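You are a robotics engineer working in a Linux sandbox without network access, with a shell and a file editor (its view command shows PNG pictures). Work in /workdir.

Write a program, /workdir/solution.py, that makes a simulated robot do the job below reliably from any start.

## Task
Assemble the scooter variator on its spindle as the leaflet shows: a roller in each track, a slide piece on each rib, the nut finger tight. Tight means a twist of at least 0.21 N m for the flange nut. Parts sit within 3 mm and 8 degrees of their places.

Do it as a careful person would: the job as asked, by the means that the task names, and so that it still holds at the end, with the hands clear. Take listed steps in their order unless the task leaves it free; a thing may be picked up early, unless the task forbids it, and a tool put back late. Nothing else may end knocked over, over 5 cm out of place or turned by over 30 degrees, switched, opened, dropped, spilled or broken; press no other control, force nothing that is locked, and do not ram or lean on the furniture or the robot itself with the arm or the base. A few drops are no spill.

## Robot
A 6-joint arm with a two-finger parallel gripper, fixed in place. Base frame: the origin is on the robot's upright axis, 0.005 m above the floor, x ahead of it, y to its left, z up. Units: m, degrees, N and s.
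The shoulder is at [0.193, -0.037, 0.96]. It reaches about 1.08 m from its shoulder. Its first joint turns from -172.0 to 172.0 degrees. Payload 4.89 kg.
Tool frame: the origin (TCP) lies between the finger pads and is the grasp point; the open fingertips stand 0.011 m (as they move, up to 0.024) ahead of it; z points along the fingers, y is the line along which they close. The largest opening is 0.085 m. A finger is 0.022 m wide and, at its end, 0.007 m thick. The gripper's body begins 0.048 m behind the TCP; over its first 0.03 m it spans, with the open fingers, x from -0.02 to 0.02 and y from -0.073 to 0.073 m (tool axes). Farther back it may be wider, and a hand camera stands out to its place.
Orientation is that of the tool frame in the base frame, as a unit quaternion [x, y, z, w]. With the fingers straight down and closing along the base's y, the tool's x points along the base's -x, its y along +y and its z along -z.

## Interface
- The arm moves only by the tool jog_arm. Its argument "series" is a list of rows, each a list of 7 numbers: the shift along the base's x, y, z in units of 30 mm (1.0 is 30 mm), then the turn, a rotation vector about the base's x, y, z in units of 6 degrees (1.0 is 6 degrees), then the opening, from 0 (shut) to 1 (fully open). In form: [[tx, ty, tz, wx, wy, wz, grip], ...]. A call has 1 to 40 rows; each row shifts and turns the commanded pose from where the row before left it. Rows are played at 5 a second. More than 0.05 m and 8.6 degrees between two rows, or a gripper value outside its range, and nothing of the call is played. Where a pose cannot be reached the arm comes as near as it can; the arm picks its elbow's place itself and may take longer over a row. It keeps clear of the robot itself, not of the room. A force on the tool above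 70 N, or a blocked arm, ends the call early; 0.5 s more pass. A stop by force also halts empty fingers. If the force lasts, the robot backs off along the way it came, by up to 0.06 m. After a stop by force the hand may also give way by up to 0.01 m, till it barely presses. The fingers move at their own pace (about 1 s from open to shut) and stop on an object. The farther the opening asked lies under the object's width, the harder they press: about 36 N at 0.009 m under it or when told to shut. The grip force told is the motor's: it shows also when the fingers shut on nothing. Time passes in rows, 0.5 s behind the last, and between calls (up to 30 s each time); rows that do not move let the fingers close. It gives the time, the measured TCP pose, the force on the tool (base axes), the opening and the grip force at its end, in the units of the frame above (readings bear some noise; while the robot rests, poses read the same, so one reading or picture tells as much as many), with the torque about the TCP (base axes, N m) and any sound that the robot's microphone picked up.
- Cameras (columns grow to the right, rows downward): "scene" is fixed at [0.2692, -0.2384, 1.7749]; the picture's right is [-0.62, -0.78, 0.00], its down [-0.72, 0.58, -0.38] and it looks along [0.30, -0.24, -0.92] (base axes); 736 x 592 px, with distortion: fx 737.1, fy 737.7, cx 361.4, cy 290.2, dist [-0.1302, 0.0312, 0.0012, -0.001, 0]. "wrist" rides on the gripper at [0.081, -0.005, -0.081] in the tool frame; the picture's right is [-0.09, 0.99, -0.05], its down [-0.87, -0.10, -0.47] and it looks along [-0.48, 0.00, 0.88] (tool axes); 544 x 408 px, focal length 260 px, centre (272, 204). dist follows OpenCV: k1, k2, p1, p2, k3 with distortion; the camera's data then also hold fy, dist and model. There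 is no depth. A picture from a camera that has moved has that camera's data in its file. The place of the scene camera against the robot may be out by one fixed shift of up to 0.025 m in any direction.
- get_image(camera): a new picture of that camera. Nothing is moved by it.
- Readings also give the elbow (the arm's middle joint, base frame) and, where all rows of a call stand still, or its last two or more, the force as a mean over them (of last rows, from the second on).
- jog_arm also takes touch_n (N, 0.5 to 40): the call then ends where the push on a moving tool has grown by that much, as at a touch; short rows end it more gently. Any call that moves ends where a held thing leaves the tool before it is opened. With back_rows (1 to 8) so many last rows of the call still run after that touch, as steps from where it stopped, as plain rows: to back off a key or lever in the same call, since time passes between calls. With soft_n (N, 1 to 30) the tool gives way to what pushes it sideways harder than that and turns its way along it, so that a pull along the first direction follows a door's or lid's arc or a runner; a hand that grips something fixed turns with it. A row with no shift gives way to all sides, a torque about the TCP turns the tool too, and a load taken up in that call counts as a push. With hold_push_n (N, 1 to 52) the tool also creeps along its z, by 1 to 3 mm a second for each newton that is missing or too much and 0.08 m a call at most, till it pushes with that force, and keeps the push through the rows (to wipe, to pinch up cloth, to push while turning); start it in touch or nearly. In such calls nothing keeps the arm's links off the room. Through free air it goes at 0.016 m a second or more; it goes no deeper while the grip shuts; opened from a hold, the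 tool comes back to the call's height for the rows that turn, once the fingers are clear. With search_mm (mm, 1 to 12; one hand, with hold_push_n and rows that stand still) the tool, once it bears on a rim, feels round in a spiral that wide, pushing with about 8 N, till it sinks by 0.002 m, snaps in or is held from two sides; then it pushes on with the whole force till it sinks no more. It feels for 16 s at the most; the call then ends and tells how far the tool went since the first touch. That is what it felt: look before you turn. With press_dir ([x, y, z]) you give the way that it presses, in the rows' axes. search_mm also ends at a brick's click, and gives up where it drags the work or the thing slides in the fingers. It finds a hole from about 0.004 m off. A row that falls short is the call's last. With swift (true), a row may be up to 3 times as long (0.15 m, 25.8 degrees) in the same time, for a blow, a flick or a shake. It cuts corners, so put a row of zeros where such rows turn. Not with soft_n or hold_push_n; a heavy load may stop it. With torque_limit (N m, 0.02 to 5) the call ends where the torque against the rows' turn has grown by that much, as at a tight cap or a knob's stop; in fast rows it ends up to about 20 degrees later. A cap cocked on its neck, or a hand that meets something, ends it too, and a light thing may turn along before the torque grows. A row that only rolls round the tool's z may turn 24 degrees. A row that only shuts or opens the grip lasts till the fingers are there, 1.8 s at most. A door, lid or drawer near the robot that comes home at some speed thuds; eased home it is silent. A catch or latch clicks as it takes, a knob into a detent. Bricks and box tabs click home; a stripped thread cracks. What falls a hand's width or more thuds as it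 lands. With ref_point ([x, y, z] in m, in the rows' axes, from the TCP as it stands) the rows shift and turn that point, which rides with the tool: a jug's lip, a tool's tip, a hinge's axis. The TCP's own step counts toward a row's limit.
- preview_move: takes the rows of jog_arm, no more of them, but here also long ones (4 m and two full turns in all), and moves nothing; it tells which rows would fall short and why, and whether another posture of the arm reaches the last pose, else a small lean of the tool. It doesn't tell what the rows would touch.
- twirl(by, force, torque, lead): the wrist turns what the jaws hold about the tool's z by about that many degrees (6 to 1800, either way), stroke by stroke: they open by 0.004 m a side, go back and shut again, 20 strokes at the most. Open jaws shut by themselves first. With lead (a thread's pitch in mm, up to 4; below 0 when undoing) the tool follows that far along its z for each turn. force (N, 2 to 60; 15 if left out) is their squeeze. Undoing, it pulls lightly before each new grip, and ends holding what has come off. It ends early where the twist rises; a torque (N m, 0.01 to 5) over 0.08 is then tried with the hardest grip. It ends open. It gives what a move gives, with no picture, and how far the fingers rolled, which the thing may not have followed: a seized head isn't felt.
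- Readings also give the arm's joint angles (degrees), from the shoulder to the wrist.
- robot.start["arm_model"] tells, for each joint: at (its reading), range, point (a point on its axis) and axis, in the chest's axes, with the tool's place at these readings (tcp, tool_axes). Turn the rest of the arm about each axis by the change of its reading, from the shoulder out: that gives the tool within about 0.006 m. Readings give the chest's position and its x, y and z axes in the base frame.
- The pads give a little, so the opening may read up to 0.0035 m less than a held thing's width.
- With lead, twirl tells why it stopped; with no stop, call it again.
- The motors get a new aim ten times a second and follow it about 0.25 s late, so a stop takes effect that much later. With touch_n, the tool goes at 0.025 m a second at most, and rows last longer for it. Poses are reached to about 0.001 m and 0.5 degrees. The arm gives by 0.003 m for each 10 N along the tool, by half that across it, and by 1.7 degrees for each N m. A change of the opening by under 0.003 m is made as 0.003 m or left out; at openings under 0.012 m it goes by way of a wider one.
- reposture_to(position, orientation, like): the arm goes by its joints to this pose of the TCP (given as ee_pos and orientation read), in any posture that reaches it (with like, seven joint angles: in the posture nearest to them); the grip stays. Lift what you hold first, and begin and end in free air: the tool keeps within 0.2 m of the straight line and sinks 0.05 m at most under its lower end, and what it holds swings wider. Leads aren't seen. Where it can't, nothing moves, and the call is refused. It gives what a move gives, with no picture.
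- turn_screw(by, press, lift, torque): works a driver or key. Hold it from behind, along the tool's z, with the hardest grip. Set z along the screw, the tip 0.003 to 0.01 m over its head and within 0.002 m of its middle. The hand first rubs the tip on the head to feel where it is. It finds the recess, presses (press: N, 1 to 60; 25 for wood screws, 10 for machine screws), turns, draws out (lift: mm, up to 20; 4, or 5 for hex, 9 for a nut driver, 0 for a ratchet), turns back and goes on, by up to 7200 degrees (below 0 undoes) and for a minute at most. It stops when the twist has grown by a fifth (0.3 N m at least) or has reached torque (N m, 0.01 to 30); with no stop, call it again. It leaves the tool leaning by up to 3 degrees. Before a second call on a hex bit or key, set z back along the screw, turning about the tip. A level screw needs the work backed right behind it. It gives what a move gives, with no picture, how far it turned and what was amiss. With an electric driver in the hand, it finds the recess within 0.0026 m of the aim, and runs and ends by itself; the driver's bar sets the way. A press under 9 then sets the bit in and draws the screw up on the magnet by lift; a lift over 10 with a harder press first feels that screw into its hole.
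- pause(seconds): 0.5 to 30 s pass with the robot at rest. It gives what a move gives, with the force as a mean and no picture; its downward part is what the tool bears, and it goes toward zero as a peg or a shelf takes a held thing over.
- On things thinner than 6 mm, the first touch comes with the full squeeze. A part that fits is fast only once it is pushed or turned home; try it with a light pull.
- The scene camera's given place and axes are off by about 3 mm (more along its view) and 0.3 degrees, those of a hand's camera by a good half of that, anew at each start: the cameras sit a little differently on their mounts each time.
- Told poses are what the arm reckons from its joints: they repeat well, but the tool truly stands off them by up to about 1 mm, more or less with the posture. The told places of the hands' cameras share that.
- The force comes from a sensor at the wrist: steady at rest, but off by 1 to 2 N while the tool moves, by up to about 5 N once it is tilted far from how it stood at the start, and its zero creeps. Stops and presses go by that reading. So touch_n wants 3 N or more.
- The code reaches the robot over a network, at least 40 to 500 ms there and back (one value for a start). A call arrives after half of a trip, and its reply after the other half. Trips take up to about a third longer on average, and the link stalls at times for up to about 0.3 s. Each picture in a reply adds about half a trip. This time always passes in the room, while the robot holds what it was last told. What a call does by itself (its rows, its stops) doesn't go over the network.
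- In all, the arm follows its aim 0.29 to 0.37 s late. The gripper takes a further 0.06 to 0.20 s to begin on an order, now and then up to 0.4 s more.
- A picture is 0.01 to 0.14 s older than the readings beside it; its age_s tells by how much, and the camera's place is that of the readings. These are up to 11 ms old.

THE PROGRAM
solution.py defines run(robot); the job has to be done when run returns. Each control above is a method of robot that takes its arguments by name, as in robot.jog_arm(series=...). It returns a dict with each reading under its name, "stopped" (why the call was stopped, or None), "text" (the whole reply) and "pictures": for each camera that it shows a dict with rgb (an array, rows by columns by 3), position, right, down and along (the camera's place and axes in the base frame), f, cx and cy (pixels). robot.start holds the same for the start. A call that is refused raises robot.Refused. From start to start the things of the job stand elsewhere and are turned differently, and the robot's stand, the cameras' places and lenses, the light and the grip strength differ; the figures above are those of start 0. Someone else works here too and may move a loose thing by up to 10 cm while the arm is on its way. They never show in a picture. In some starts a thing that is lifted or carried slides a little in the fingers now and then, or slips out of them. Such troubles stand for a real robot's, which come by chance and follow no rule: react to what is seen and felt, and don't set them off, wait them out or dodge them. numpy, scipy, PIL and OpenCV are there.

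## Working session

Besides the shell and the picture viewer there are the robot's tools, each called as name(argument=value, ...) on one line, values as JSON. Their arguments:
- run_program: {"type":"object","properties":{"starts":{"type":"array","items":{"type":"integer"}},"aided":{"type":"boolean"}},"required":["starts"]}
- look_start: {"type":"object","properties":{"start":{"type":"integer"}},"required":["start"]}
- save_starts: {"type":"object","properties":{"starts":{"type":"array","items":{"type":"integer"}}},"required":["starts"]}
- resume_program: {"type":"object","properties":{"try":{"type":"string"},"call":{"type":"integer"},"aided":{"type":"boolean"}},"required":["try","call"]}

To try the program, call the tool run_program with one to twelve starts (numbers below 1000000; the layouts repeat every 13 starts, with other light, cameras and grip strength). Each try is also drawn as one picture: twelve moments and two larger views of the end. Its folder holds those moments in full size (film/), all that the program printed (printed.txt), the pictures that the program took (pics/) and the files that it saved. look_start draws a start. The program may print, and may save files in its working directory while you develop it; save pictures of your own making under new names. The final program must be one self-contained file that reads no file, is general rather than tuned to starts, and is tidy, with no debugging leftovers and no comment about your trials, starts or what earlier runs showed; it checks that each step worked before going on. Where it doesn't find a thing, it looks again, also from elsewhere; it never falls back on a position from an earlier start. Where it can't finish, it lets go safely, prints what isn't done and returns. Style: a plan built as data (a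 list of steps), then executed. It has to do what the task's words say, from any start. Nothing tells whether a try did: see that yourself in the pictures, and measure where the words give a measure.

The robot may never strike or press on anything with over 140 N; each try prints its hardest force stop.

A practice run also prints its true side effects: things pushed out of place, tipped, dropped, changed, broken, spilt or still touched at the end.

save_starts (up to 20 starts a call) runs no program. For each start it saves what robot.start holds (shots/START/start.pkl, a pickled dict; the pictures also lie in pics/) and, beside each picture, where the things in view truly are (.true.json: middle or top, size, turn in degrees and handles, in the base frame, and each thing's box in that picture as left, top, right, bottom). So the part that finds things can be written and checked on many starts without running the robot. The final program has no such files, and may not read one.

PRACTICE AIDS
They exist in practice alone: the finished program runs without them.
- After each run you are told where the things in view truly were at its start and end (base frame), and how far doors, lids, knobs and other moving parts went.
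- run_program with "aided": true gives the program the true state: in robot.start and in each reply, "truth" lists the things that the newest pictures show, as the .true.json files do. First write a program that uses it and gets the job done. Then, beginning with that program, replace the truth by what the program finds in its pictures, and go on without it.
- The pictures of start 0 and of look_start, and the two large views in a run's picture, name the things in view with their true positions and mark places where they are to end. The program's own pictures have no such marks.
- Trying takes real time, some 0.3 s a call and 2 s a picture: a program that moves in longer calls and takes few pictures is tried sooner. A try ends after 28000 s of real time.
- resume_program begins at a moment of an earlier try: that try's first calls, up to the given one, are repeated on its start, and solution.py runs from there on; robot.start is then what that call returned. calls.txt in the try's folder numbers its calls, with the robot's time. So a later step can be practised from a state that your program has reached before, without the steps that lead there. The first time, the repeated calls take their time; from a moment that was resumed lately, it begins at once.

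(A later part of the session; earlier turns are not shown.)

```bash
cd /workdir && cat src/h_job.py
```

```text
# ------------------------------------------------------------------ the job

BENCH_HEIGHT = 745.0          # usual height of a workbench; only where the search begins
SURVEY = ((260, -150), (260, 0), (75, 0), (75, -150), (-110, -150), (-110, 0))
ATTEMPTS = 10
NUT_PITCH = 1.25
NUT_TORQUE, PROOF_TORQUE = 0.32, 0.25     # N m; the task asks for 0.21
# Places to try a slide piece at, outward and sideways from its seat on the rib and in the notch.
ASTRIDE = ((-1.3, 0), (-1.6, 0.35), (-1.6, -0.35), (-2.8, 0), (-2, 0.7), (-2, -0.7), (-4, 0), (-2, 1.1), (-2, -1.1))
INTO_NOTCH = ((0, 0), (-0.8, 0), (0.6, 0), (-0.3, 0.6), (-0.3, -0.6), (-1.6, 0), (0.3, 1.1), (0.3, -1.1), (1.4, 0))


class Job:
    def __init__(self, robot, parts_list):
        self.robot, self.parts_list = robot, parts_list
        self.arm = Arm(robot)
        self.bench = self.hand = self.spindle = None

    # -- finding the work

    def find_work(self):
        """Finds the spindle, calibrates the hand camera on it and takes stock of the parts."""
        arm = self.arm
        base, views = self.find_spindle()
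        over = base.pose.to_world(UP * 145)
        facing = arm.links.facing(Pose(over, arm.aim.axes))
        for roll in (-135, -45, 45, 135):
            arm.move(arm.links.nearest(Pose(over, downward(facing + roll))))
            views.append(arm.look())
        base = fit(base, views, shift=(5, 5, 5), growth=0.03, mount=arm.mount,
                   spans=(6, 5, 4, 3, 3, 2, 2, 1.5, 1.5, 1))
        error = self.touch_spindle(base, facing)
        arm.mount.p = arm.mount.p - UP * error
        base.pose = base.pose.shifted(UP * error)
        self.spindle = fit(base, views[-4:], twist=(0.3, 0.3, 1), spans=(1.5, 1, 1)).pose
        print("base", base.pose.p, "scale %.4f q %.2f dz %.2f" % (base.scale, base.quality, error), "spindle top", self.spindle.to_world(UP * 96) - base.pose.to_world(UP * 96), "tilt %.2f" % self.spindle.tilt)  #DBG
        self.bench = Bench(base, views)
        self.hand = Handler(arm, self.bench)
        self.bench.take_stock(views, self.missing())
        _after_survey(self)  #DBG

    def find_spindle(self):
        """The spindle base, roughly from the scene camera and then from the hand's, with those views."""
        arm, home = self.arm, self.arm.aim
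        for lift in (0, 60, 120):
            arm.move(arm.links.nearest(Pose([*arm.aim.p[:2], home.p[2]], arm.aim.axes)), home.shifted(UP * lift))
            scene = View(self.robot.get_image(camera="scene")["pictures"]["scene"])
            rough = find_base(scene, BENCH_HEIGHT)
            print("rough q %.2f" % rough.quality)  #DBG
            if rough.quality < 0.3:
                continue
            u, v, height = rough.pose.to_local(home.p)
            arm.move(arm.links.nearest(Pose(rough.pose.to_world([max(u, 75), v, max(height, 260)]), home.axes)))
            views = self.overview(rough.pose)
            sight = rough.pose.p - scene.camera.p
            base = best_fit([rough.at(rough.pose.shifted(sight / sight[2] * dz)) for dz in range(-40, 41, 4)],
                            views, 45, step=1.5, shift=(5, 5, 5), growth=0.03)
            if base.quality > 0.25:
                return base, views
        raise Failed("the spindle was not found")

    def touch_spindle(self, base, yaw):
        """How much higher the spindle's end is to the touch than it looks."""
        arm = self.arm
        top = Pose(base.pose.to_world(UP * (SPINDLE_TOP * base.scale + tip_reach(0))), downward(yaw))
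        arm.move(top.shifted(UP * 25), opening=0)
        arm.move(top.shifted(UP * 8), rest=1)
        error = arm.lower(top.p[2] - 10, force=3, pace=1) - 10
        touched = arm.reading["stopped"]
        arm.rise(30)
        if not touched:
            raise Failed("the spindle is not where it was seen")
        return error

    def overview(self, frame):
        views = []
        for u, v in SURVEY:
            self.arm.move(self.arm.links.nearest(Pose(frame.to_world([u, v, 215]), downward(frame.yaw + 90))),
                          opening=FULL_OPENING)
            views.append(self.arm.look())
        return views

    def missing(self):
        return {kind: count - len(self.bench.mounted(kind)) for kind, count in self.parts_list.items()}

    def look_again(self):
        arm, frame = self.arm, self.bench.frame
        self.hand.travel(arm.links.nearest(Pose(frame.to_world([*SURVEY[0], 215]), downward(frame.yaw + 90))))
        views = self.overview(frame)
        self.follow_stack(views, span=60)
        self.bench.take_stock(views, self.missing())

    # -- fetching

    def fetch(self, kind, seats):
        """Gets a part of this kind into the hand, held so that it can go into one of the seats."""
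        hand, part = self.hand, self.choose(kind, seats)
        for burden in self.lying_on(part):
            self.move_aside(burden, hand.choose_grip(hand.inspect(burden)))
        for _ in range(6):
            grip = hand.choose_grip(hand.inspect(part), seats)
            if grip and grip.final:
                return hand.pick(part, grip)
            part = self.move_aside(part, grip)
        raise Retry(f"the {kind.name} did not come to lie the right way up")

    def clear_base(self):
        """Moves aside the parts that would be hard to take once the variator stands beside them."""
        bench, hand = self.bench, self.hand
        variator = cylinder(PULLEY.radius, 0, SPINDLE_TOP - 12).placed(bench.frame, bench.scale)
        for part in [part for part in bench.loose if variator.distance(part.centre()) < 45]:
            grip = hand.choose_grip(part, expected=[variator])
            if not (grip and grip.final):
                self.move_aside(part, hand.choose_grip(hand.inspect(part)))

    def choose(self, kind, seats):
        """The loose part of this kind to take next: one that has strayed onto the work, or the easiest."""
        parts = sorted((part for part in self.bench.loose if part.kind is kind), key=lambda part: -part.quality)
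        if not parts:
            raise Retry(f"no {kind.name} is in sight")
        strays = [part for part in parts if part.quality > FOUND and self.bench.uneven(part.centre())]
        awkward = []
        for part in [] if strays or len(parts) == 1 else parts:
            grip = self.hand.choose_grip(part, seats)
            if grip and grip.final:
                return part
            awkward += [part] if grip else []
        return (strays + awkward + parts)[0]

    def lying_on(self, part):
        return [other for other in self.bench.loose if part.kind.large and not other.kind.large
                and apart(other.centre(), part.centre()) < part.kind.radius * part.scale + 5]

    def move_aside(self, part, grip):
        if grip is None:
            raise Retry(f"the {part.kind.name} lies where the fingers cannot take it")
        self.hand.pick(part, grip)
        return self.hand.set_down(grip.up @ grip.tool.axes)

    # -- seats

    def on_spindle(self, height, yaws=range(0, 360, 15)):
        return [Pose(self.spindle.to_world(UP * height * self.bench.scale), turn(UP * yaw)) for yaw in yaws]

    def height_of(self, kind):
        """How high the top of a fitted part is on the spindle, at nominal size."""
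        part, = self.bench.mounted(kind)
        return self.spindle.to_local(part.pose.p)[2] / part.scale + kind.high

    def bush_seats(self):
        return either_way(self.on_spindle(DISC_TOP), BUSH, self.bench.scale)

    def pulley_seats(self):
        return self.on_spindle(self.height_of(BUSH) - BUSH.high, self.rib_bearing() + np.array([0, 120, 240]))

    def rib_bearing(self):
        """One rib points to the front, as in the leaflet's view from above."""
        return self.bench.frame.yaw - 90

    def roller_seats(self):
        pulley, = self.bench.mounted(PULLEY)
        seats = [pulley.pose @ Pose((heading(yaw) * ROLLER_AT + UP * (TRACK_FLOOR + ROLLER_RADIUS)) * pulley.scale,
                                    turn(UP * yaw) @ LYING) for yaw in range(30, 360, 60)]
        return self.vacant(seats, ROLLER)

    def plate_seats(self):
        pulley, = self.bench.mounted(PULLEY)
        return self.on_spindle(self.height_of(BUSH), pulley.pose.yaw + np.array([0, 120, 240]))

    def slider_seats(self):
        pulley, = self.bench.mounted(PULLEY)
        seats = [pulley.pose @ Pose((heading(yaw) * SLIDER_AT + UP * (RIB_TOP - SLOT_TOP)) * pulley.scale, turn(UP * yaw))
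                 for yaw in (0, 120, 240)]
        return self.vacant(seats, SLIDER)

    def washer_seats(self):
        return either_way(self.on_spindle(self.height_of(PLATE) - WASHER.low), WASHER, self.bench.scale)

    def nut_seats(self):
        return self.on_spindle(self.height_of(WASHER))

    def vacant(self, seats, kind):
        return [seat for seat in seats if all(apart(seat.p, part.pose.p) > 12 for part in self.bench.mounted(kind))]

    # -- fitting

    def follow_stack(self, views, screens=(), span=12):
        """Measures anew where the pulley and the plate are: they turn freely and have play."""
        bench = self.bench
        for part in bench.mounted(PLATE) + bench.mounted(PULLEY):
            turns = range(-span, span + 1, 2)
            if part.kind is PULLEY and bench.mounted(PLATE):
                lag = wrap(bench.mounted(PLATE)[0].pose.yaw - part.pose.yaw, 120)
                turns = [lag] if bench.mounted(SLIDER) else lag + np.arange(-8, 9, 2)
            above = [bench.base] + bench.fitted[bench.fitted.index(part) + 1:]
            seen = best_fit([part.turned(turn(UP * by)) for by in turns], views, 1.2,
                            [*screens, *(solid for other in above for solid in other.solids())],
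                            shift=(1, 1, 0.01), twist=(0.01, 0.01, 3))
            print("    ", part.kind.name[-6:], self.spindle.to_local(seen.pose.p)[:2], "%.1f" % wrap(seen.pose.yaw - self.rib_bearing(), 120), "q %.2f" % seen.quality)  #DBG
            if seen.quality > GLIMPSED:
                for rider in bench.mounted(ROLLER if part.kind is PULLEY else SLIDER):
                    rider.pose = seen.pose @ part.pose.inverse() @ rider.pose
                part.pose = seen.pose

    def true_up(self, kind, yaw, slack, play):
        """Turns the pulley or the plate by its hub to within slack of yaw, and centres it within play."""
        arm, (part,) = self.arm, self.bench.mounted(kind)
        width, facing = 2 * part.solids()[-1].radius, arm.links.facing(Pose(part.pose.p, downward(0)))
        for _ in range(2):
            offset = self.spindle.to_local(part.pose.p) * [1, 1, 0] @ self.spindle.axes.T
            twist = wrap(part.pose.yaw - yaw, 120)
            if abs(twist) < slack and np.linalg.norm(offset) < play:
                return
            print("true up", kind.name, offset, "%.1f" % twist)  #DBG
            axes = downward(facing + wrap(bearing(offset) + 90 - facing, 180))
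            hub = part.pose.to_world(UP * (kind.high * part.scale - 4 + tip_reach(width))) - offset
            self.hand.travel(Pose(hub + UP * HOVER, axes), width + 9)
            arm.settle(Pose(hub + UP * 7, axes), (0.6, 0.2))
            if arm.lower(hub[2]) < 1.5:
                arm.grip(0)
                turned = Pose(arm.aim.p, turn(-UP * twist) @ axes)
                arm.move(arm.aim.shifted(UP), turned.shifted(UP), turned, pace=1)
            self.hand.release(width + 9)
            self.follow_stack(self.hand.look_closely(part, lean_and_yaw(axes)[1], (30, 0)))
            play += 0.5

    def hover(self, seats, height, outward=0):
        """Brings the held part that far over and outside a seat, and sees how both stand; returns the seat."""
        hand = self.hand
        seat = next(iter(hand.aims(hand.held, seats())), None)
        if seat is None:
            raise Retry("no seat can be reached with this grip")
        hand.travel(self.tool_at(seat).shifted(UP * height + heading(seat.yaw) * outward))
        view = hand.check_hold()
        self.follow_stack([view], hand.held.at(view.tool @ hand.held.pose).solids())
        seat = nearest_seat(seats(), seat)
        if angle_between(self.tool_at(seat).axes[:, 2], -UP) > 16:
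            raise Retry("the part has turned in the fingers")
        return seat

    def tool_at(self, seat):
        """The tool's pose when the held part is in the seat."""
        return seat @ squared(self.hand.held).pose.inverse()

    def over_spindle(self, seats):
        """Holds the part just over the spindle's end; returns its seat."""
        top = self.spindle.to_world(UP * SPINDLE_TOP * self.bench.scale)
        way = top[2] - self.hand.held.at(seats()[0]).foot()
        seat = self.hover(seats, way + 12)
        self.arm.settle(self.tool_at(seat).shifted([*(top - seat.p)[:2], way + 3]), 0.3)
        print("  over", self.arm.pose.p - self.tool_at(seat).p, "roll %.0f" % self.arm.links.roll(self.arm.pose), "lean", lean_and_yaw(self.tool_at(seat).axes)[0])  #DBG
        return seat

    def bear_down(self, seat, force=4.0):
        """Lowers the held part until it bears; returns how far it still is from the seat."""
        left = self.arm.lower(self.tool_at(seat).p[2] - 4, force) - 4
        self.hand.check_load()
        print("  bears, left %.2f" % left, (self.arm.pose.p - self.tool_at(seat).p) @ seat.axes, (self.arm.reading["stopped"] or "")[:30])  #DBG
        return left

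    def slide_on(self, seats):
        """Threads the held part onto the spindle, feeling round wherever it catches on a rim."""
        seat = self.over_spindle(seats)
        for _ in range(4):
            if self.bear_down(seat) < (10 if self.hand.held.kind in (BUSH, PULLEY) else 3.5):
                return self.let_go(seat)
            self.arm.move(rest=3, hold_push_n=8, search_mm=3)
            print("  search", self.arm.pose.p - self.tool_at(seat).p, self.arm.reading["stopped"])  #DBG
            self.hand.check_hold()
        self.arm.rise(self.way_clear() + 25)
        raise Retry("the part did not go down the spindle")

    def lay_in_track(self, seats):
        """Leads the roller over the rim into a track's upper end, from where it rolls home.

        Farther in, the hub and the ribs leave the fingers no room.
        """
        arm, hand, (pulley,) = self.arm, self.hand, self.bench.mounted(PULLEY)

        def upper_end(seat):
            """Where the roller is when the fingertips rest on the pulley's rim."""
            rim = pulley.pose.p + (heading(seat.yaw) * RAMP_AT + UP * RIM_TOP) * pulley.scale
            return Pose(rim - UP * (hand.held.pose.p[2] - tip_reach(arm.opening)), seat.axes)

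        place = self.hover(lambda: [upper_end(seat) for seat in seats()], 14, outward=31)
        below_rim = pulley.pose.p[2] + RIM_TOP * pulley.scale - hand.held.at(place).foot()
        over = self.tool_at(place).shifted(UP * (below_rim + 3))
        arm.move(over.shifted(heading(place.yaw) * 22), over, pace=12)
        for aside in (0, 0.7, -0.7, 0):
            arm.settle(self.tool_at(place).shifted(place.axes[:, 2] * aside + UP * 6), (0.6, 0.25))
            if self.bear_down(place, 3) < 1.7:
                break
        arm.rise(0.7)
        self.let_go(place, 3.4)
        return nearest_seat(seats(), place)

    def set_on_rib(self, seats):
        """Sets the slide piece astride its rib, and leads it from there into the plate's notch."""
        scale = self.bench.scale
        entry = (SLIDER_HALF[2] + SLOT_TOP) * scale
        seat = self.hover(seats, entry + 12)
        plate, = self.bench.mounted(PLATE)
        notch = seat.to_local(plate.pose.p + heading(seat.yaw + wrap(plate.pose.yaw - seat.yaw, 120)) * SLIDER_AT * scale)
        print("  notch off", notch[:2])  #DBG
        left = self.try_places(seat, ASTRIDE, entry + 1.5, entry - 2)
        self.try_places(seat, notch[:2] + INTO_NOTCH, left, 3)
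        return self.let_go(seat)

    def try_places(self, seat, places, left, depth):
        """Lowers the held part at one place after another, until less than depth is left to go."""
        height = left + 1
        for x, y in places:
            if left < depth:
                break
            self.arm.rise(1)
            self.arm.settle(self.tool_at(seat).shifted(seat.axes @ [x, y, height]), (0.3, 0.15))
            left = self.bear_down(seat, 3)
            if left > depth:
                self.hand.check_hold()
                left = self.arm.pose.p[2] - self.tool_at(seat).p[2]
        if left > depth:
            self.arm.rise(self.way_clear())
            raise Retry("the part did not go into its seat")
        return left

    def screw_on(self, seats):
        """Sets the nut on the thread's end and runs it down."""
        seat = self.over_spindle(seats)
        self.bear_down(seat)
        for _ in range(8):
            stopped = self.arm.twirl(NUT_TORQUE, NUT_PITCH)
            print("  twirl", self.arm.pose.p - self.tool_at(seat).p, stopped, self.arm.reading["fingers rolled"], "roll %.0f" % self.arm.links.roll(self.arm.pose))  #DBG
            if stopped and self.resists(PROOF_TORQUE):
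                return self.let_go(seat)
        self.let_go(seat)
        raise Failed("the nut did not get tight")

    def resists(self, torque):
        """Whether the nut between the open fingers withstands that twist."""
        arm, opening = self.arm, self.arm.opening
        arm.grip(0)
        start, before = arm.aim, arm.reading["wrist_torque"][2]
        stopped = arm.move(Pose(start.p, turn(-UP * 9) @ start.axes), pace=0.25, torque_limit=torque)
        print("  proof", stopped, before, arm.reading["wrist_torque"], "turned %.1f" % rotvec_of(arm.pose.axes @ start.axes.T)[2], "open %.1f" % arm.opening)  #DBG
        arm.grip(opening)
        return bool(stopped)

    def way_clear(self):
        """How far the hand has to rise for the fingertips to clear the spindle."""
        return max(25, self.spindle.to_world(UP * (SPINDLE_TOP * self.bench.scale + 42))[2] - self.arm.aim.p[2])

    def let_go(self, seat, gap=7):
        self.hand.release(self.arm.opening + gap, self.way_clear())
        return seat

    def look_into(self, part, yaw, lifts=(0,)):
        """Looks toward yaw for a part that should be there, or that much higher; returns it and the views."""
        bench, kind = self.bench, part.kind
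        guesses = [part.turned(turn(UP * by)) for by in (range(0, kind.rests[0][1], 6) if kind.centred else ())]
        if kind is ROLLER:
            askew = [part.pose.axes[:, 0] * by for by in (-50, -35, 35, 50)] + [UP * 90]
            guesses += [part.at(part.pose.shifted(UP * 2)).turned(turn(by)) for by in askew]
        views = self.hand.look_closely(part.at(part.pose.shifted(UP * np.mean(lifts))), yaw, (30, 0))
        seen = max((best_fit([guess.at(guess.pose.shifted(UP * lift)) for guess in [part] + guesses],
                             views, 3, bench.stack(), keep=5, **LOOSE) for lift in lifts),
                   key=lambda guess: guess.quality)
        if kind is WASHER and not darkens_hub(seen, views):
            seen.quality = 0.0
        self.follow_stack(views, seen.solids())
        return seen, views

    def confirm(self, kind, seat):
        """Looks whether such a part sits in the seat, from up to three sides, and if so counts it as fitted."""
        bench, links, part = self.bench, self.arm.links, Part(kind, seat, self.bench.scale)
        facing, outward = links.facing(self.arm.aim), bearing(seat.p - self.spindle.p)
        sides = sorted(facing + np.array([0, 60, -60, 120, -120]),
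                       key=lambda yaw: abs(yaw - facing - links.roll(self.arm.aim)))
        if kind is ROLLER:
            sides = [yaw for yaw in sides if abs(wrap(yaw - outward)) < 135]
        for yaw in sides[:3]:
            seen, views = self.look_into(part, yaw)
            off = seen.centre() - part.centre()
            lean = abs(wrap(angle_between(seen.pose.axes[:, 2], seat.axes[:, 2]), 180))
            seated = seen.quality > FOUND and np.hypot(*off[:2]) < 4 and abs(off[2]) < 2.2 and lean < 10
            print("  confirm", "OK" if seated else "BAD", kind.name[-6:], [v.index for v in views], "q %.2f" % seen.quality, off, "lean %.1f" % lean, "r %.1f z %.1f" % (apart(self.spindle.p, seen.pose.p) / bench.scale, self.spindle.to_local(seen.pose.p)[2] / bench.scale), "t", self.arm.reading["clock"])  #DBG
            _mark("confirm", seen, views)  #DBG
            if seated:
                bench.fitted.append(fit(seen.levelled(), views, bench.stack(), spans=(1.5, 1, 1)))
                return True
        return False

    def search_seats(self, kind, seats):
        """Looks for a missing part in its seats and up the spindle, and counts what is there as loose."""
        bench, top = self.bench, self.spindle.p[2] + SPINDLE_TOP * self.bench.scale
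        for seat in seats[:1] if kind.centred else seats:
            lifts = np.arange(0, top - seat.p[2] if kind.centred else 1, 3)
            seen, views = self.look_into(Part(kind, seat, bench.scale), self.arm.links.facing(self.arm.aim), lifts)
            print("  search seat again", kind.name[-6:], [v.index for v in views], "q %.2f" % seen.quality, self.spindle.to_local(seen.pose.p), "tilt %.0f" % seen.pose.tilt)  #DBG
            _mark("seat", seen, views)  #DBG
            if seen.quality > FOUND:
                bench.loose = [part for part in bench.loose if not taken(part.centre(), [seen])] + [seen]

    def found_in_seat(self, kind, seats):
        """Whether a part that is missing, or was taken for loose, turns out to sit in one of the seats."""
        bench = self.bench
        if sum(part.kind is kind and part.quality > FOUND for part in bench.loose) < self.missing()[kind]:
            self.search_seats(kind, seats)
        for part in [part for part in bench.loose if part.kind is kind]:
            seat = nearest_seat(seats, part.pose)
            if np.linalg.norm(part.at(seat).centre() - part.centre()) < 6 and self.confirm(kind, seat):
                bench.loose.remove(part)
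                return True
        return False

    def fit_part(self, kind, seats_of, method):
        """Fetches a part, brings it into one of its seats by that method, and checks it there."""
        seats = partial(seats_of, self)
        if self.found_in_seat(kind, seats()):
            return
        if kind in (ROLLER, PLATE):
            self.true_up(PULLEY, self.rib_bearing(), 3.5, 0.6 if kind is PLATE else 3)
        if kind is SLIDER and not self.bench.mounted(SLIDER):
            self.true_up(PLATE, self.bench.mounted(PULLEY)[0].pose.yaw, 1.4, 1.5)
        self.fetch(kind, seats())
        if not self.confirm(kind, method(self, seats)):
            raise Retry("the part does not sit in its seat")

    def withdraw(self):
        """Takes the empty hand away from the work."""
        aside = Pose(self.bench.frame.to_world([75, -150, 215]), downward(lean_and_yaw(self.arm.aim.axes)[1]))
        self.hand.travel(self.arm.links.nearest(aside), FULL_OPENING)

    # -- running the plan

    def do(self, step):
        """Does a step. After a mishap it frees the hand or looks over the bench, and tries again."""
        for attempt in range(ATTEMPTS):
            try:
                if self.hand and self.hand.held:
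                    self.hand.set_down()
                if self.hand and attempt:
                    self.look_again()
                return step.action(self, *step.arguments)
            except Retry as reason:
                print(f"{step.name}: {reason}; trying again")
        raise Failed(f"{ATTEMPTS} attempts came to nothing")


def darkens_hub(washer, views):
    """Whether that ring is the black washer: the gold hub under it has the same outline."""
    top = washer.centre() + UP * WASHER.high
    ring, plate = ([np.median(view.colours(top + points), 0) + 5 for view in views]
                   for points in (COMPASS * 9.5, COMPASS * 24 - UP * 12))
    return np.mean(np.log(np.divide(ring, plate)) @ [1.3, 0, -1]) < -0.22


def nearest_seat(seats, pose):
    return min(seats, key=lambda seat: np.linalg.norm(seat.p - pose.p) + np.linalg.norm(seat.axes - pose.axes))


def either_way(seats, kind, scale):
    """The seats, and the same with the part turned end for end."""
    return seats + [seat @ Pose(UP * (kind.low + kind.high) * scale, INVERTED) for seat in seats]


@dataclass
class Step:
    name: str
    action: callable
    arguments: tuple = ()


def fitting(name, kind, seats, method, count=1):
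    return [Step(name.format(number + 1), Job.fit_part, (kind, seats, method)) for number in range(count)]


PLAN = [
    Step("find the spindle and the parts", Job.find_work),
    Step("clear the spindle base", Job.clear_base),
    *fitting("drive bush onto the spindle", BUSH, Job.bush_seats, Job.slide_on),
    *fitting("sliding pulley over the bush", PULLEY, Job.pulley_seats, Job.slide_on),
    *fitting("roller {} into a track", ROLLER, Job.roller_seats, Job.lay_in_track, 6),
    *fitting("ramp plate over the ribs", PLATE, Job.plate_seats, Job.slide_on),
    *fitting("slide piece {} onto a rib", SLIDER, Job.slider_seats, Job.set_on_rib, 3),
    *fitting("thrust washer onto the spindle", WASHER, Job.washer_seats, Job.slide_on),
    *fitting("flange nut on and finger tight", NUT, Job.nut_seats, Job.screw_on),
    Step("take the hand clear", Job.withdraw),
]


def run(robot):
    job = Job(robot, Counter(step.arguments[0] for step in PLAN if step.action is Job.fit_part))
    _JOB.append(job)  #DBG
    for number, step in enumerate(PLAN):
        try:
            job.do(step)
        except (Failed, robot.Refused) as reason:
            print(f"Stopped: {reason}")
            print("Not done: " + "; ".join(left.name for left in PLAN[number:]))
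            if job.hand:
                with suppress(Failed, robot.Refused):
                    job.do(PLAN[-1])
            return
    print("The variator is assembled and its nut is tight.")
```

```bash
cd /workdir && cat src/g_hand.py
```

```text
# ------------------------------------------------------------------ looking, picking and carrying

HOVER = 45.0                  # how far the hand rises from a grip before it moves sideways


class Retry(Exception):
    """This attempt came to nothing; another one may do."""


class Handler:
    """Moves the hand about the bench: looks at parts, picks them up and sets them down."""

    def __init__(self, arm, bench):
        self.arm, self.bench, self.links = arm, bench, arm.links
        self.held = None              # the part in the fingers, in the tool frame
        self.blocked = []             # tool poses at or under which the hand met something

    def shape(self, *openings):
        """Points on the hand and its load, in the tool frame."""
        return np.vstack([BODY_POINTS, *map(finger_points, openings), *([self.held.hull()] if self.held else [])])

    def room(self, tool, points, obstacles, enough=10.0):
        """How far those points of the hand, and the wrist, would be from the obstacles."""
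        wrist = clearance(self.links.wrist_points(tool), obstacles, enough + WRIST_RADIUS) - WRIST_RADIUS
        return clearance(tool.to_world(points), obstacles, wrist)

    def travel(self, goal, opening=None):
        """Goes to the goal from above, by the lowest way that clears everything."""
        arm, frame, obstacles = self.arm, self.bench.frame, self.bench.obstacles()
        start, points = arm.aim, self.shape(arm.opening, arm.opening if opening is None else opening)

        def raised(pose, height):
            lowest = pose.to_world(points)[:, 2].min() - frame.p[2]
            return self.links.nearest(pose.shifted(UP * max(0, height - lowest)))

        def approach():
            """A load is turned beside the variator, and taken round it if it is not to go over it."""
            near = next((p for p in np.linspace(start.p, goal.p, 30) if apart(p, frame.p) < 115), goal.p)
            first, last = ([bearing(p - frame.p), apart(p, frame.p)] for p in (near, goal.p))
            last[0] = first[0] + wrap(last[0] - first[0])
            arc = np.linspace(first, last, 2 + int(abs(last[0] - first[0]) / 25))[:-1]
            return [Pose([*frame.p[:2], start.p[2]] + heading(angle) * radius, goal.axes)
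                    for angle, radius in (arc if last[1] > BASE_HALF else arc[:1])]

        def ways():
            heights = (45, 65, 78, 90, 115, 140)
            for height in heights if self.held else ():
                near = approach()
                yield [raised(start, 45), raised(near[0], 45), *(raised(pose, height) for pose in (*near, goal))]
            for height in heights:
                yield [raised(start, height), raised(goal, height)]
            front = frame.to_world([60, -110, 0])
            for height in (55, 115, 160):
                yield [raised(pose, height) for pose in (start, Pose(front, start.axes), Pose(front, goal.axes), goal)]

        rated = []
        for way in ways():
            poses = [pose for a, b in zip(way, way[1:]) for pose in arm.way(a, b, 10)]
            rated.append((sum((10 - self.room(pose, points, obstacles)) ** 3 for pose in poses), way))
            if rated[-1][0] < 10:
                break
        way = min(rated, key=lambda pair: pair[0])[1]
        if min(r for r, _ in rated) > 200: print("tight way", [round(r) for r, _ in rated])  #DBG
        if arm.move(*way, goal, opening=opening, pace=25 if self.held else 40):
            if self.held:
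                self.check_load()
            print("travel stopped", arm.reading["text"][-300:])  #DBG
            self.blocked.append(goal)
            arm.back_off()
            raise Retry("the arm was stopped on its way")

    def viewpoint(self, part, yaw, slant):
        """A free pose from which the camera sees the part toward yaw, slant off the vertical, or None."""
        centre, points, obstacles = part.centre(), self.shape(FULL_OPENING), self.bench.obstacles()
        axes = self.links.nearest(Pose(centre + UP * 60, downward(yaw))).axes
        top = part.hull()[:, 2].max() - centre[2]
        crown = centre + UP * top + COMPASS * part.kind.radius
        for height, back in itertools.product(max(top + 118, 3.6 * part.kind.radius) + np.arange(0, 100, 15), (0, 25, 50)):
            eye = centre + UP * height + axes[:, 0] * (height * np.tan(np.radians(slant)) + back)
            tool = self.links.nearest(Pose(eye - axes @ self.arm.mount.p, axes))
            if (self.room(tool, points, obstacles) >= 9.9 and not self.was_blocked(tool)
                    and hidden(crown, tool.to_world(self.arm.mount.p), self.bench.solids(part)).mean() < 0.45):
                return tool
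        return None

    def look_at(self, part, yaw, slants=(0, 36)):
        views = []
        for slant in slants:
            tool = self.viewpoint(part, yaw, slant)
            if tool is not None:
                self.travel(tool, FULL_OPENING)
                views.append(self.arm.look())
        return views

    def look_closely(self, part, yaw, slants=(0, 36)):
        """Views of a part that lie far enough apart to tell its height."""
        views = self.look_at(part, yaw, slants)
        outward = bearing(part.centre() - self.links.shoulder)
        for other in outward + np.array([0, 50, -50, 90, -90, 130, -130]):
            if any(apart(a.camera.p, b.camera.p) > 55 for a, b in itertools.combinations(views, 2)):
                break
            views += self.look_at(part, other, (36,))
        if not views:
            raise Retry(f"the {part.kind.name} cannot be seen from anywhere")
        return views

    def inspect(self, part):
        """Measures a loose part anew from close by, and returns it."""
        grip = self.choose_grip(part)
        yaw = lean_and_yaw(grip.tool.axes)[1] if grip else bearing(part.centre() - self.links.shoulder)
        views, screens = self.look_closely(part, yaw), self.bench.solids(part)
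        found = best_fit([part], views, 5, screens, **LOOSE)
        if found.quality < 0.75:
            found = max(found, self.bench.recognise(part.kind, part.centre(), views, 12, part),
                        key=lambda guess: guess.quality)
        print("inspect", part.kind.name, [v.index for v in views], "q %.2f" % found.quality, "moved", found.centre() - part.centre(), "foot %.1f" % (found.foot() - self.bench.frame.p[2]), "lean %.1f" % angle_between(found.upmost(), UP), "tilt %.0f" % found.pose.tilt)  #DBG
        _mark("inspect", found, views)  #DBG
        if part.kind is SLIDER and found.quality > GLIMPSED:
            found = self.find_slot(found, part.pose, views, screens)
        if found.quality < GLIMPSED or (views[-1].shows(found.centre())[0] and rate(found, views[-1:], screens) < 0.15):
            self.bench.doubt(part)
            raise Retry(f"the {part.kind.name} is not where it was seen")
        if part.kind is WASHER and lies_right(found):
            found.pose = self.bench.bedded(found).pose
        elif part.kind.large or not self.bench.uneven(found.centre()):
            level = fit(found.levelled(), views, screens, shift=(1, 1, 1), spans=(1.5, 1, 1))
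            if level.quality > found.quality - 0.07:
                found = level
            else: print("  not level", "%.2f" % level.quality)  #DBG
        part.pose, part.quality = found.pose, found.quality
        return part

    def find_slot(self, slider, before, views, screens):
        """Turns a slide piece's pose to where its slot is seen, looking from more sides if need be.

        Lying on its side it shows no slot; then it counts as turned the way it was before.
        """
        flat = [axis * sign for axis in slider.pose.axes.T[[0, 2]] for sign in (1, -1) if abs(axis[2]) < 0.7]
        sides = sorted((bearing(-face) for face in flat),
                       key=lambda yaw: -abs(wrap(yaw - lean_and_yaw(self.arm.aim.axes)[1])))
        while True:
            turned = [slider.at(slider.pose @ Pose([0, 0, 0], turn(axis * 180))) for axis in (0 * EX, EX, EY, UP)]
            evidence = np.array([0.005 * np.sum(guess.pose.axes * before.axes) for guess in turned])
            if len(flat) < 4:
                evidence += [slot_evidence(guess, views, screens) for guess in turned]
            print("  slot", evidence, [v.index for v in views])  #DBG
            second, best = np.sort(evidence)[-2:]
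            if best - second > 0.09 or len(sides) in (0, 4):
                return fit(turned[evidence.argmax()], views, screens, **LOOSE)
            views += self.look_at(slider, sides.pop(0), (42,))
            slider = fit(slider, views, screens, **LOOSE)

    def choose_grip(self, part, seats=None, expected=()):
        """The best grip that the arm reaches with the hand clear; final only if a seat can be reached with it."""
        obstacles = [*self.bench.obstacles(part), *expected]
        near = [solid for solid in obstacles if solid.distance(part.centre()) < 130]
        second_best = None
        for option in sorted(grip_options(part),
                             key=lambda g: g.cost + 0.03 * abs(self.links.roll(Pose(part.pose.p, g.axes)))):
            if second_best and not option.final:
                break
            if not self.links.reaches(Pose(part.centre() - option.axes[:, 2] * 22 + UP * HOVER, option.axes)):
                continue
            grip = next(filter(None, (placed_grip(part, option, gap, near) for gap in (4.0, 2.5, 1.3))), None)
            if grip and self.allows(grip.tool, obstacles):
                if not grip.final or seats is None or self.aims(part.at(grip.tool.inverse() @ part.pose), seats):
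                    return grip
                second_best = second_best or replace(grip, final=False)
        return second_best

    def allows(self, tool, obstacles):
        """Whether the arm can come down to the pose, with the wrist not leaning out beside the work."""
        frame, above = self.bench.frame, tool.shifted(UP * HOVER)
        known = frame.to_local(np.vstack([*self.bench.footprints, tool.p]))[:, 0]
        wrist = frame.to_local(self.links.wrist_joints(tool)[0])[0]
        return (known.min() - 20 < wrist < known.max() + 20 and self.links.reaches(tool) and self.links.reaches(above)
                and self.room(tool, BODY_POINTS, obstacles) > 6 and not self.was_blocked(above))

    def was_blocked(self, tool):
        return any(np.linalg.norm(tool.p - other.p) < 3 and np.linalg.norm(rotvec_of(tool.axes @ other.axes.T)) < 20
                   for other in self.blocked)

    def aims(self, held, seats):
        """The seats that the arm can bring a held part to, the nearest and most comfortable first."""
        tools = [(seat @ squared(held).pose.inverse(), seat) for seat in seats]
        tools.sort(key=lambda pair: apart(pair[1].p, self.arm.aim.p) + 0.2 * abs(self.links.roll(pair[0])))
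        return [seat for tool, seat in tools
                if tool.axes[2, 2] < -0.9 and self.links.reaches(tool.shifted(UP * HOVER))]

    def pick(self, part, grip):
        """Takes the part with that grip, and sees how it sits in the fingers."""
        arm = self.arm
        lowest = grip.tool.to_world(finger_points(grip.opening))[:, 2].min()
        print("pick", part.kind.name, "final", grip.final, "lean", lean_and_yaw(grip.tool.axes)[0].round(), "roll %.0f" % self.links.roll(grip.tool), "open %.1f" % grip.opening, "tips %.1f" % (lowest - self.bench.frame.p[2]))  #DBG
        self.travel(grip.tool.shifted(UP * HOVER), grip.opening)
        arm.grip(grip.opening)
        arm.settle(grip.tool.shifted(UP * (part.solids()[-1].rims()[:, 2].max() - lowest + 4)), 0.5)
        width = np.ptp(part.solids()[-1].rims() @ grip.tool.axes[:, 1])
        if part.kind is WASHER and grip.final:
            left = arm.lower(grip.tool.p[2] - 5, force=3, pace=1) - 5
            part.pose = part.pose.shifted(UP * np.clip(left, -1, 1))
        else:
            left = arm.lower(grip.tool.p[2])
            if arm.reading["stopped"]:
                arm.rise(0.3)
        if left > 2.2:
            self.blocked.append(grip.tool.shifted(UP * HOVER))
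            arm.rise(HOVER)
            raise Retry("the fingers met something on the way down")
        # A hard squeeze would flip the thin washer out from under the pads.
        arm.grip(max(width - 4.5, 0) if part.kind is WASHER else 0)
        if not arm.holds or abs(arm.opening - width) > (4 if grip.final else 8):
            print("  width %.1f for %.1f, left %.1f" % (arm.opening, width, left))  #DBG
            self.release(grip.opening)
            self.bench.doubt(part)
            raise Retry("the fingers did not close on the part as planned")
        self.bench.loose.remove(part)
        view = arm.look()
        guess = part.at(part.pose.shifted(-view.tool.axes[:, 1] * view.tool.to_local(part.centre())[1]))
        frame = downward(lean_and_yaw(view.tool.axes)[1])
        seen = fit(guess, [view], self.bench.solids(), (2, 0.3, 0.05), (0.01, 0.01, 3), frame=frame)
        self.held = part.at(view.tool.inverse() @ seen.pose)
        if grip.final:
            self.held = squared(self.held)
        print("  left %.1f width %.1f" % (left, arm.opening), "view", view.index, "q %.2f" % seen.quality, "before", view.tool.to_local(part.centre()), "after", self.held.centre(), "dyaw %.1f" % wrap(seen.pose.yaw - part.pose.yaw))  #DBG
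        _mark("pick", seen, [view])  #DBG
        arm.rise(HOVER)
        self.check_load()

    def check_load(self):
        if not self.arm.holds:
            print("LOST", self.arm.reading["stopped"], self.arm.reading["clock"], self.bench.frame.to_local(self.arm.pose.p))  #DBG
            self.held = None
            raise Retry("the part slipped out of the fingers")

    def check_hold(self):
        """Looks whether the held part has slid in the fingers, and notes where it is; returns the view."""
        self.check_load()
        view = self.arm.look()
        before = self.held.at(view.tool @ self.held.pose)
        now = max((fit(before.at(before.pose.shifted(-UP * sunk)), [view], frame=view.tool.axes,
                       shift=(0.7, 0.2, 2), twist=(0.01, 3, 2)) for sunk in (0, 2.5, 5)),
                  key=lambda part: part.quality)
        moved = np.median(np.linalg.norm(view.project(now.hull()) - view.project(before.hull()), axis=1))
        slid = moved > 1.5 and now.quality > max(rate(before, [view]) + 0.08, GLIMPSED)
        print("  in hand", view.index, view.tool.to_local(now.centre()) - self.held.centre(), rotvec_of(now.pose.axes @ before.pose.axes.T) @ view.tool.axes, "q %.2f %.2f" % (rate(before, [view]), now.quality), "px %.1f open %.1f" % (moved, self.arm.opening), "SLID" if slid else "")  #DBG
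        _mark("hold", now, [view])  #DBG
        if slid:
            self.held = now.at(view.tool.inverse() @ now.pose)
        return view

    def release(self, opening=None, rise=HOVER):
        self.arm.grip(opening or self.arm.opening + 7)
        self.held = None
        self.arm.rise(rise)

    def parking(self, level):
        """Places for the held part, lying like that, with the tool's pose for each; the best first."""
        bench, fingers = self.bench, finger_points(self.arm.opening + 8)
        for spot, spin in itertools.product(bench.free_spots(level)[:200], sorted(range(-180, 180, 30), key=abs)):
            part = level.turned(turn(UP * spin)).resting(spot)
            tool = part.pose @ self.held.pose.inverse()
            tool = tool.shifted(UP * max(-0.7, spot[2] + 0.6 - tool.to_world(fingers)[:, 2].min()))
            if (self.links.slack(Pose(spot + UP * 90, downward(0))) > 35 and abs(self.links.roll(tool)) < 150
                    and self.allows(tool, bench.obstacles())
                    and clearance(tool.to_world(fingers), bench.solids() + bench.walls) > 5):
                yield part.levelled().resting(spot), tool

    def set_down(self, up=None):
        """Puts the held part down where it is easy to take, with up (in the tool frame) upward."""
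        arm = self.arm
        now = self.held.at(arm.pose @ self.held.pose)
        level = now.levelled() if up is None else now.turned(swing(arm.pose.axes @ up, UP))
        for part, tool in self.parking(level):
            grip = self.choose_grip(part)
            if grip and (grip.final or grip.up[2] < 0.5):
                self.travel(tool.shifted(UP * HOVER))
                self.check_load()
                arm.move(tool.shifted(UP * 10), pace=12)
                arm.lower(tool.p[2], pace=2)
                left = arm.pose.p[2] - tool.p[2]  #DBG
                print("  set down", self.bench.frame.to_local(part.centre()), "left %.1f" % left, "lean", lean_and_yaw(tool.axes)[0].round(), "drop %.1f" % (self.held.at(arm.pose @ self.held.pose).foot() - part.foot()))  #DBG
                self.release()
                part.quality = 1.0
                self.bench.loose.append(part)
                return part
        raise Failed("there is no free spot for the " + level.kind.name)
```

```bash
cd /workdir && cat src/e_bench.py
```

```text
# ------------------------------------------------------------------ the bench and what lies on it

GLIMPSED, FOUND, SURE = 0.42, 0.48, 0.62      # qualities of a fit
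LOOSE = dict(shift=(3, 3, 2), twist=(5, 5, 10))


class Chart:
    """Top-down maps of the bench round the spindle, drawn from several views."""
    CELL, CORNER, SIZE = 1.25, np.array([-380.0, -320.0]), (760, 500)

    def __init__(self, frame, views):
        self.frame, self.views, self.edge_maps = frame, views, {}

    def place(self, row, column, height=0.0):
        u, v, height = np.broadcast_arrays(column * self.CELL, row * self.CELL, height)
        return self.frame.to_world(np.stack([u, v, height], -1) + [*self.CORNER, 0])

    def draw(self, height, feature):
        """A feature of the pictures, laid on the plane at that height; steep views count most."""
        cells = np.float32([[0, 0], [1, 0], [0, 1]])
        rows, columns = np.mgrid[:self.SIZE[1]:10, :self.SIZE[0]:10] + 5
        total, weight = 0.0, 1e-3
        for view in self.views:
            origin, right, up = view.camera.to_local(self.place(cells[:, 1], cells[:, 0], height))
            lens = np.array([[view.focal[0], 0, view.middle[0]], [0, view.focal[1], view.middle[1]], UP])
            image, free = (cv2.warpPerspective(source, lens @ np.c_[right - origin, up - origin, origin],
                                               self.SIZE, flags=cv2.INTER_LINEAR | cv2.WARP_INVERSE_MAP)
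                           for source in (view.rgb, view.free))
            sight = view.camera.p - self.place(rows, columns, height)
            steep = unit(sight)[..., 2] ** 5 * (sight @ view.camera.axes[:, 2] < 0)
            share = np.float32(cv2.resize(steep, self.SIZE) * cv2.erode(free, np.ones((7, 7))))[..., None]
            total, weight = total + share * np.atleast_3d(feature(np.float32(image))), weight + share
        return np.squeeze(total / weight)

    def edges(self, height):
        def directions(rgb):
            image = cv2.GaussianBlur(rgb @ CHANNELS.T, (0, 0), 0.6)
            return edge_field(cv2.Scharr(image, -1, 1, 0) / 32, cv2.Scharr(image, -1, 0, 1) / 32)

        height = 2.5 * round(height / 2.5)
        if height not in self.edge_maps:
            self.edge_maps[height] = self.draw(height, directions)
        return self.edge_maps[height]

    def outline(self, points, normals, height):
        """How well a level outline matches the edges, for each place of its origin."""
        half = int(abs(points).max() / self.CELL) + 2
        kernel = np.zeros((2 * half + 1, 2 * half + 1, 2), np.float32)
        (x, y), cells = normals.T[:2], np.round(points / self.CELL).astype(int) + half
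        np.add.at(kernel, (cells[:, 1], cells[:, 0]), np.c_[x * x - y * y, 2 * x * y] / len(points))
        return sum(cv2.filter2D(self.edges(height)[..., i], -1, kernel[..., i],
                                borderType=cv2.BORDER_CONSTANT) for i in (0, 1))

    def views_of(self, point):
        """The nearest and steepest views that show the point."""
        return sorted((view for view in self.views if view.shows(point)[0]),
                      key=lambda view: np.linalg.norm((view.camera.p - point) * [1.5, 1.5, 1]))[:5]

    def colours(self):
        """The bench's brightness and hues, blurred to the size of a small part."""
        mix = CHANNELS.T * np.float32([1, 3, 3])
        return ring_mean(self.draw(12, lambda rgb: np.log(rgb + 12) @ mix), 0, 6 / self.CELL)

    def spots(self, image, radius, inner, outer):
        """How much a round patch stands out from a ring about it."""
        return ring_mean(image, 0, radius / self.CELL) - ring_mean(image, inner / self.CELL, outer / self.CELL)

    def signs(self, kind, scale, lift):
        """How much each place looks like such a part, lying lift above the bench."""
        if kind is ROLLER:
            green = self.draw(lift + 10, lambda rgb: np.maximum(
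                np.log((rgb[..., 1] + 12) / (np.maximum(rgb[..., 0], rgb[..., 2]) + 12)), 0))
            return self.spots(green, 5, 11, 15)
        if kind is SLIDER:
            white = self.draw(lift + 12, lambda rgb: rgb.min(2))
            return self.spots(cv2.morphologyEx(white, cv2.MORPH_TOPHAT, np.ones((19, 19))), 4, 12, 16)
        out = np.array([heading(a) for a in range(0, 360, 3)])
        return np.mean([self.outline(out * r * scale, out, z * scale + lift) for r, z in kind.rings], 0)


def oddness(colours):
    """How much each place on a chart differs from most of its surroundings."""
    gaps = [np.linalg.norm(colours - np.roll(colours, step, (0, 1)), axis=2)
            for step in np.int32(COMPASS[:, :2] * 26 / Chart.CELL)]
    return np.sort(gaps, 0)[4]


def find_board(chart):
    edges = BOARD.edges
    at, = peaks(chart.outline(edges[:, :2], np.cross(edges[:, 3:6], UP), 10), 1, 1)
    return fit(Part(BOARD, Pose(chart.place(*at), chart.frame.axes), 1.0), chart.views,
               shift=(5, 5, 0.01), growth=0.02)


def find_leaflet(chart):
    """The leaflet as a slab that leans back from its foot, and the two ends of that foot."""
    white = chart.draw(3, lambda rgb: rgb.min(2))
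    white[:int((90 - chart.CORNER[1]) / chart.CELL)] = 0
    sheet = cv2.morphologyEx(np.uint8(white > 0.65 * np.percentile(white, 98)), cv2.MORPH_OPEN, np.ones((5, 25)))
    columns = np.flatnonzero(sheet.any(0))
    if len(columns) < 80:
        return [], []
    foot = chart.place(sheet.argmax(0)[columns], columns)
    dx, dy, x, y = cv2.fitLine(np.float32(foot[:, :2]), cv2.DIST_L1, 0, 0.01, 0.01).ravel()
    along = np.array([dx, dy, 0]) * np.sign(np.array([dx, dy, 0]) @ chart.frame.axes[:, 0])
    edge = Pose([x, y, chart.frame.p[2]], turn(UP * bearing(along)))
    spread = edge.to_local(foot)
    left, right = np.percentile(spread[abs(spread[:, 1]) <= np.median(abs(spread[:, 1])) + 5, 0], (0, 100))
    slab = edge @ Pose([(left + right) / 2, 0, 0], turn(-EX * 30)) @ Pose([0, 60, -10])
    return [Solid(slab, 340, 0, ((right - left) / 2 + 10, 60))], [edge.to_world(EX * x) for x in (left, right)]


def find_rack(chart):
    """The rack beside the bench, as a wall through the near face of its blue post."""
    ground = chart.place(*np.mgrid[:chart.SIZE[1]:2, :chart.SIZE[0]:2])
    blue, seen = 0, 1
    for view, height in itertools.product(chart.views, range(0, 260, 40)):
        pixels = view.project(ground + UP * height)
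        rgb, free = sample(view.rgb, pixels).astype(int), sample(view.free, pixels, cv2.INTER_NEAREST) > 0
        blue, seen = blue + (free & (rgb[..., 2] > 1.5 * rgb[..., 0] + 5)), seen + free
    post = chart.frame.to_local(ground[(blue > 0.7 * seen) & (seen > 4)])
    post = post[abs(post[:, 0]) > 2 * BASE_HALF]
    if len(post) < 20:
        return []
    face = post[abs(post[:, 0]).argsort()[2]]
    return [block((200, 400), -100, 900, face[:2] + [200 * np.sign(face[0]), 370]).placed(chart.frame, 1)]


def taken(point, parts):
    """Whether one of the parts is in that place already."""
    return any(solid.distance(point) < (-1 if part.kind.large else 2)
               or (apart(point, part.centre()) < 8 and part.kind is not BOARD)
               for part in parts for solid in part.solids())


class Bench:
    """What is known of the workplace: the fixed things, the loose parts and the fitted ones."""

    def __init__(self, base, views):
        self.base, self.scale = base, base.scale
        self.frame = Pose(base.pose.p, turn(UP * base.pose.yaw))
        self.loose, self.fitted, self.doubted = [], [], []
        chart = Chart(self.frame, views)
        self.first_colours = chart.colours()
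        board, (leaflet, leaflet_foot) = find_board(chart), find_leaflet(chart)
        self.walls = leaflet + find_rack(chart)
        self.fixed = [base, board] if board.quality > FOUND else [base]
        self.top = block((2000, 2000), -200, 0).placed(self.frame, 1)
        self.footprints = [*leaflet_foot, *np.vstack([part.hull() for part in self.fixed])]

    def things(self, but=None):
        return [part for part in self.fixed + self.fitted + self.loose if part is not but]

    def solids(self, but=None):
        return [solid for part in self.things(but) for solid in part.solids()]

    def stack(self):
        return [solid for part in [self.base] + self.fitted for solid in part.solids()]

    def obstacles(self, but=None):
        return self.solids(but) + self.walls + [self.top]

    def mounted(self, kind):
        return [part for part in self.fitted if part.kind is kind]

    def ground(self, point, but=None):
        """The spot on which a part would rest there."""
        column = np.array([[*point[:2], self.frame.p[2] + z] for z in np.arange(0, 100, 0.2)])
        inside = np.any([solid.distance(column) <= 0 for part in self.things(but) if part.kind.large
                         for solid in part.solids()], 0)
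        return column[max(np.flatnonzero(inside), default=0)]

    def bedded(self, washer):
        """The washer as it would rest there; pictures tell its height and lean less well."""
        spots = np.vstack([COMPASS * radius for radius in np.linspace(7, WASHER.radius, 5) * self.scale])
        heights = [self.ground(washer.pose.p + spot)[2] for spot in spots]
        x, y, z = linprog(UP, -(spots + UP), np.negative(heights), bounds=(None, None)).x
        pose = Pose([*washer.pose.p[:2], z + WASHER.high * self.scale], swing(UP, unit(np.array([-x, -y, 1]))))
        print("  bedded", pose.p - washer.pose.p, "%.1f" % angle_between(pose.axes[:, 2], washer.upmost()), self.fixed[-1].pose.to_local(pose.p) / self.fixed[-1].scale)  #DBG
        plausible = abs(pose.p[2] - washer.pose.p[2]) < 2.5 and angle_between(pose.axes[:, 2], washer.upmost()) < 7
        return washer.at(pose) if plausible else washer

    def uneven(self, point):
        """Whether the point is over the pulley or the plate, on which nothing lies level."""
        return any(part.kind in (PULLEY, PLATE) and apart(part.pose.p, point) < part.kind.radius
                   for part in self.things())

    def recognise(self, kind, point, views, reach=5.0, but=None):
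        """The best explanation of the views by such a part, lying anyhow near the point."""
        guesses = ways_to_lie(kind, self.scale, self.ground(point, but))
        if self.uneven(point) and not kind.large:
            guesses += ways_to_lodge(kind, self.scale, self.ground(point, but))
        return best_fit(guesses, views, reach, self.solids(but), keep=3 + len(guesses) // 50, **LOOSE)

    def doubt(self, part):
        """Forgets a loose part that was not what it seemed, or not there."""
        self.loose.remove(part)
        self.doubted.append(part)

    def inside(self, points):
        """How far each point lies inside the area on which the things of the job have stood."""
        sides = ConvexHull(np.array(self.footprints)[:, :2]).equations
        return -(points[..., :2] @ sides[:, :2].T + sides[:, 2]).max(-1)

    def take_stock(self, views, wanted):
        """Checks the loose parts it knows and looks for the others; wanted counts them by kind.

        Parts in plain sight come first. The rest may lie anyhow, most likely where the bench has changed.
        """
        chart = Chart(self.frame, views)
        self.loose = [part for part in self.loose if wanted[part.kind] and part.quality > FOUND and best_fit(
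            [part], chart.views_of(part.centre()), 3, self.solids(part), **LOOSE).quality > GLIMPSED]
        ground, colours = chart.place(*np.indices(chart.SIZE[::-1])), chart.colours()
        on_stack = np.linalg.norm(ground - self.frame.p, axis=2) < PULLEY.radius
        stack = self.ground(self.frame.to_world(EX * 26))[2] - self.frame.p[2]
        back = self.frame.to_local(self.footprints)[:, 1].max() + 5
        odd = oddness(colours) * (self.inside(ground) > -50) * (self.frame.to_local(ground)[..., 1] < back)
        new = np.minimum(odd, oddness(colours - self.first_colours))
        others = peaks(new + 0.2 * odd, 15 / chart.CELL, 24)
        for least, more, bonus in ((SURE, [], 0 * new), (GLIMPSED, others, np.minimum(new, 0.25) * ~on_stack)):
            for kind in (PULLEY, PLATE, ROLLER, BUSH, NUT, WASHER, SLIDER):
                count = wanted[kind] - sum(part.kind is kind for part in self.loose)
                if count > 0:
                    signs = np.where(on_stack, chart.signs(kind, self.scale, stack),
                                     np.max([chart.signs(kind, self.scale, lift) for lift in (0, 5, 10)], 0))
                    cells = peaks(signs, 11 / chart.CELL, wanted[kind] + 7) + more
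                    self.gather(kind, count, least, chart, {cell: bonus[cell] for cell in cells})
        self.footprints += [part.centre() for part in self.loose]
        print("stock", [(p.kind.name[:6], round(p.quality, 2)) for p in self.loose if p.quality < 0.6], len(self.loose), "of", sum(wanted.values()))  #DBG

    def gather(self, kind, count, least, chart, cells):
        """Examines the cells, each with its bonus, and adds up to count finds of at least that merit."""
        merits = {}
        for cell, bonus in cells.items():
            spot = self.ground(chart.place(*cell))
            views = chart.views_of(spot + UP * 8)
            if len(views) > 1 and not taken(spot + UP * 4, self.things()):
                part = self.recognise(kind, spot, views)
                doubts = sum(other.kind is kind and taken(part.centre(), [other]) for other in self.doubted)
                part.quality -= 0.15 * doubts
                merits[part] = part.quality + bonus
                _cand(self, part, bonus, doubts, least)  #DBG
            if len(self.distinct(merits, SURE + max(cells.values()))) >= count:
                break
        self.loose += self.distinct(merits, least)[:count]

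    def distinct(self, merits, least):
        """The finds of at least that merit that clash with nothing known or better; the best first."""
        found = []
        for part in sorted(merits, key=merits.get, reverse=True):
            if merits[part] > least and not taken(part.centre(), self.things() + found):
                found.append(part)
        return found

    def free_spots(self, part):
        """Clear places on the bench top for a part, the roomiest and nearest first."""
        spots = self.frame.to_world([[u, v, 0] for u in range(-300, 400, 15) for v in range(-240, 240, 15)])
        inside = self.inside(spots)
        room = np.min([solid.distance(spots + UP * 2) for solid in self.solids() + self.walls], 0) - part.kind.radius
        merit = (np.minimum(room, 35) + 0.6 * np.minimum(inside, 50)
                 - 0.03 * np.linalg.norm(spots - part.centre(), axis=1))
        return [spots[i] for i in np.argsort(-merit) if inside[i] > 5 and room[i] > 4]
```

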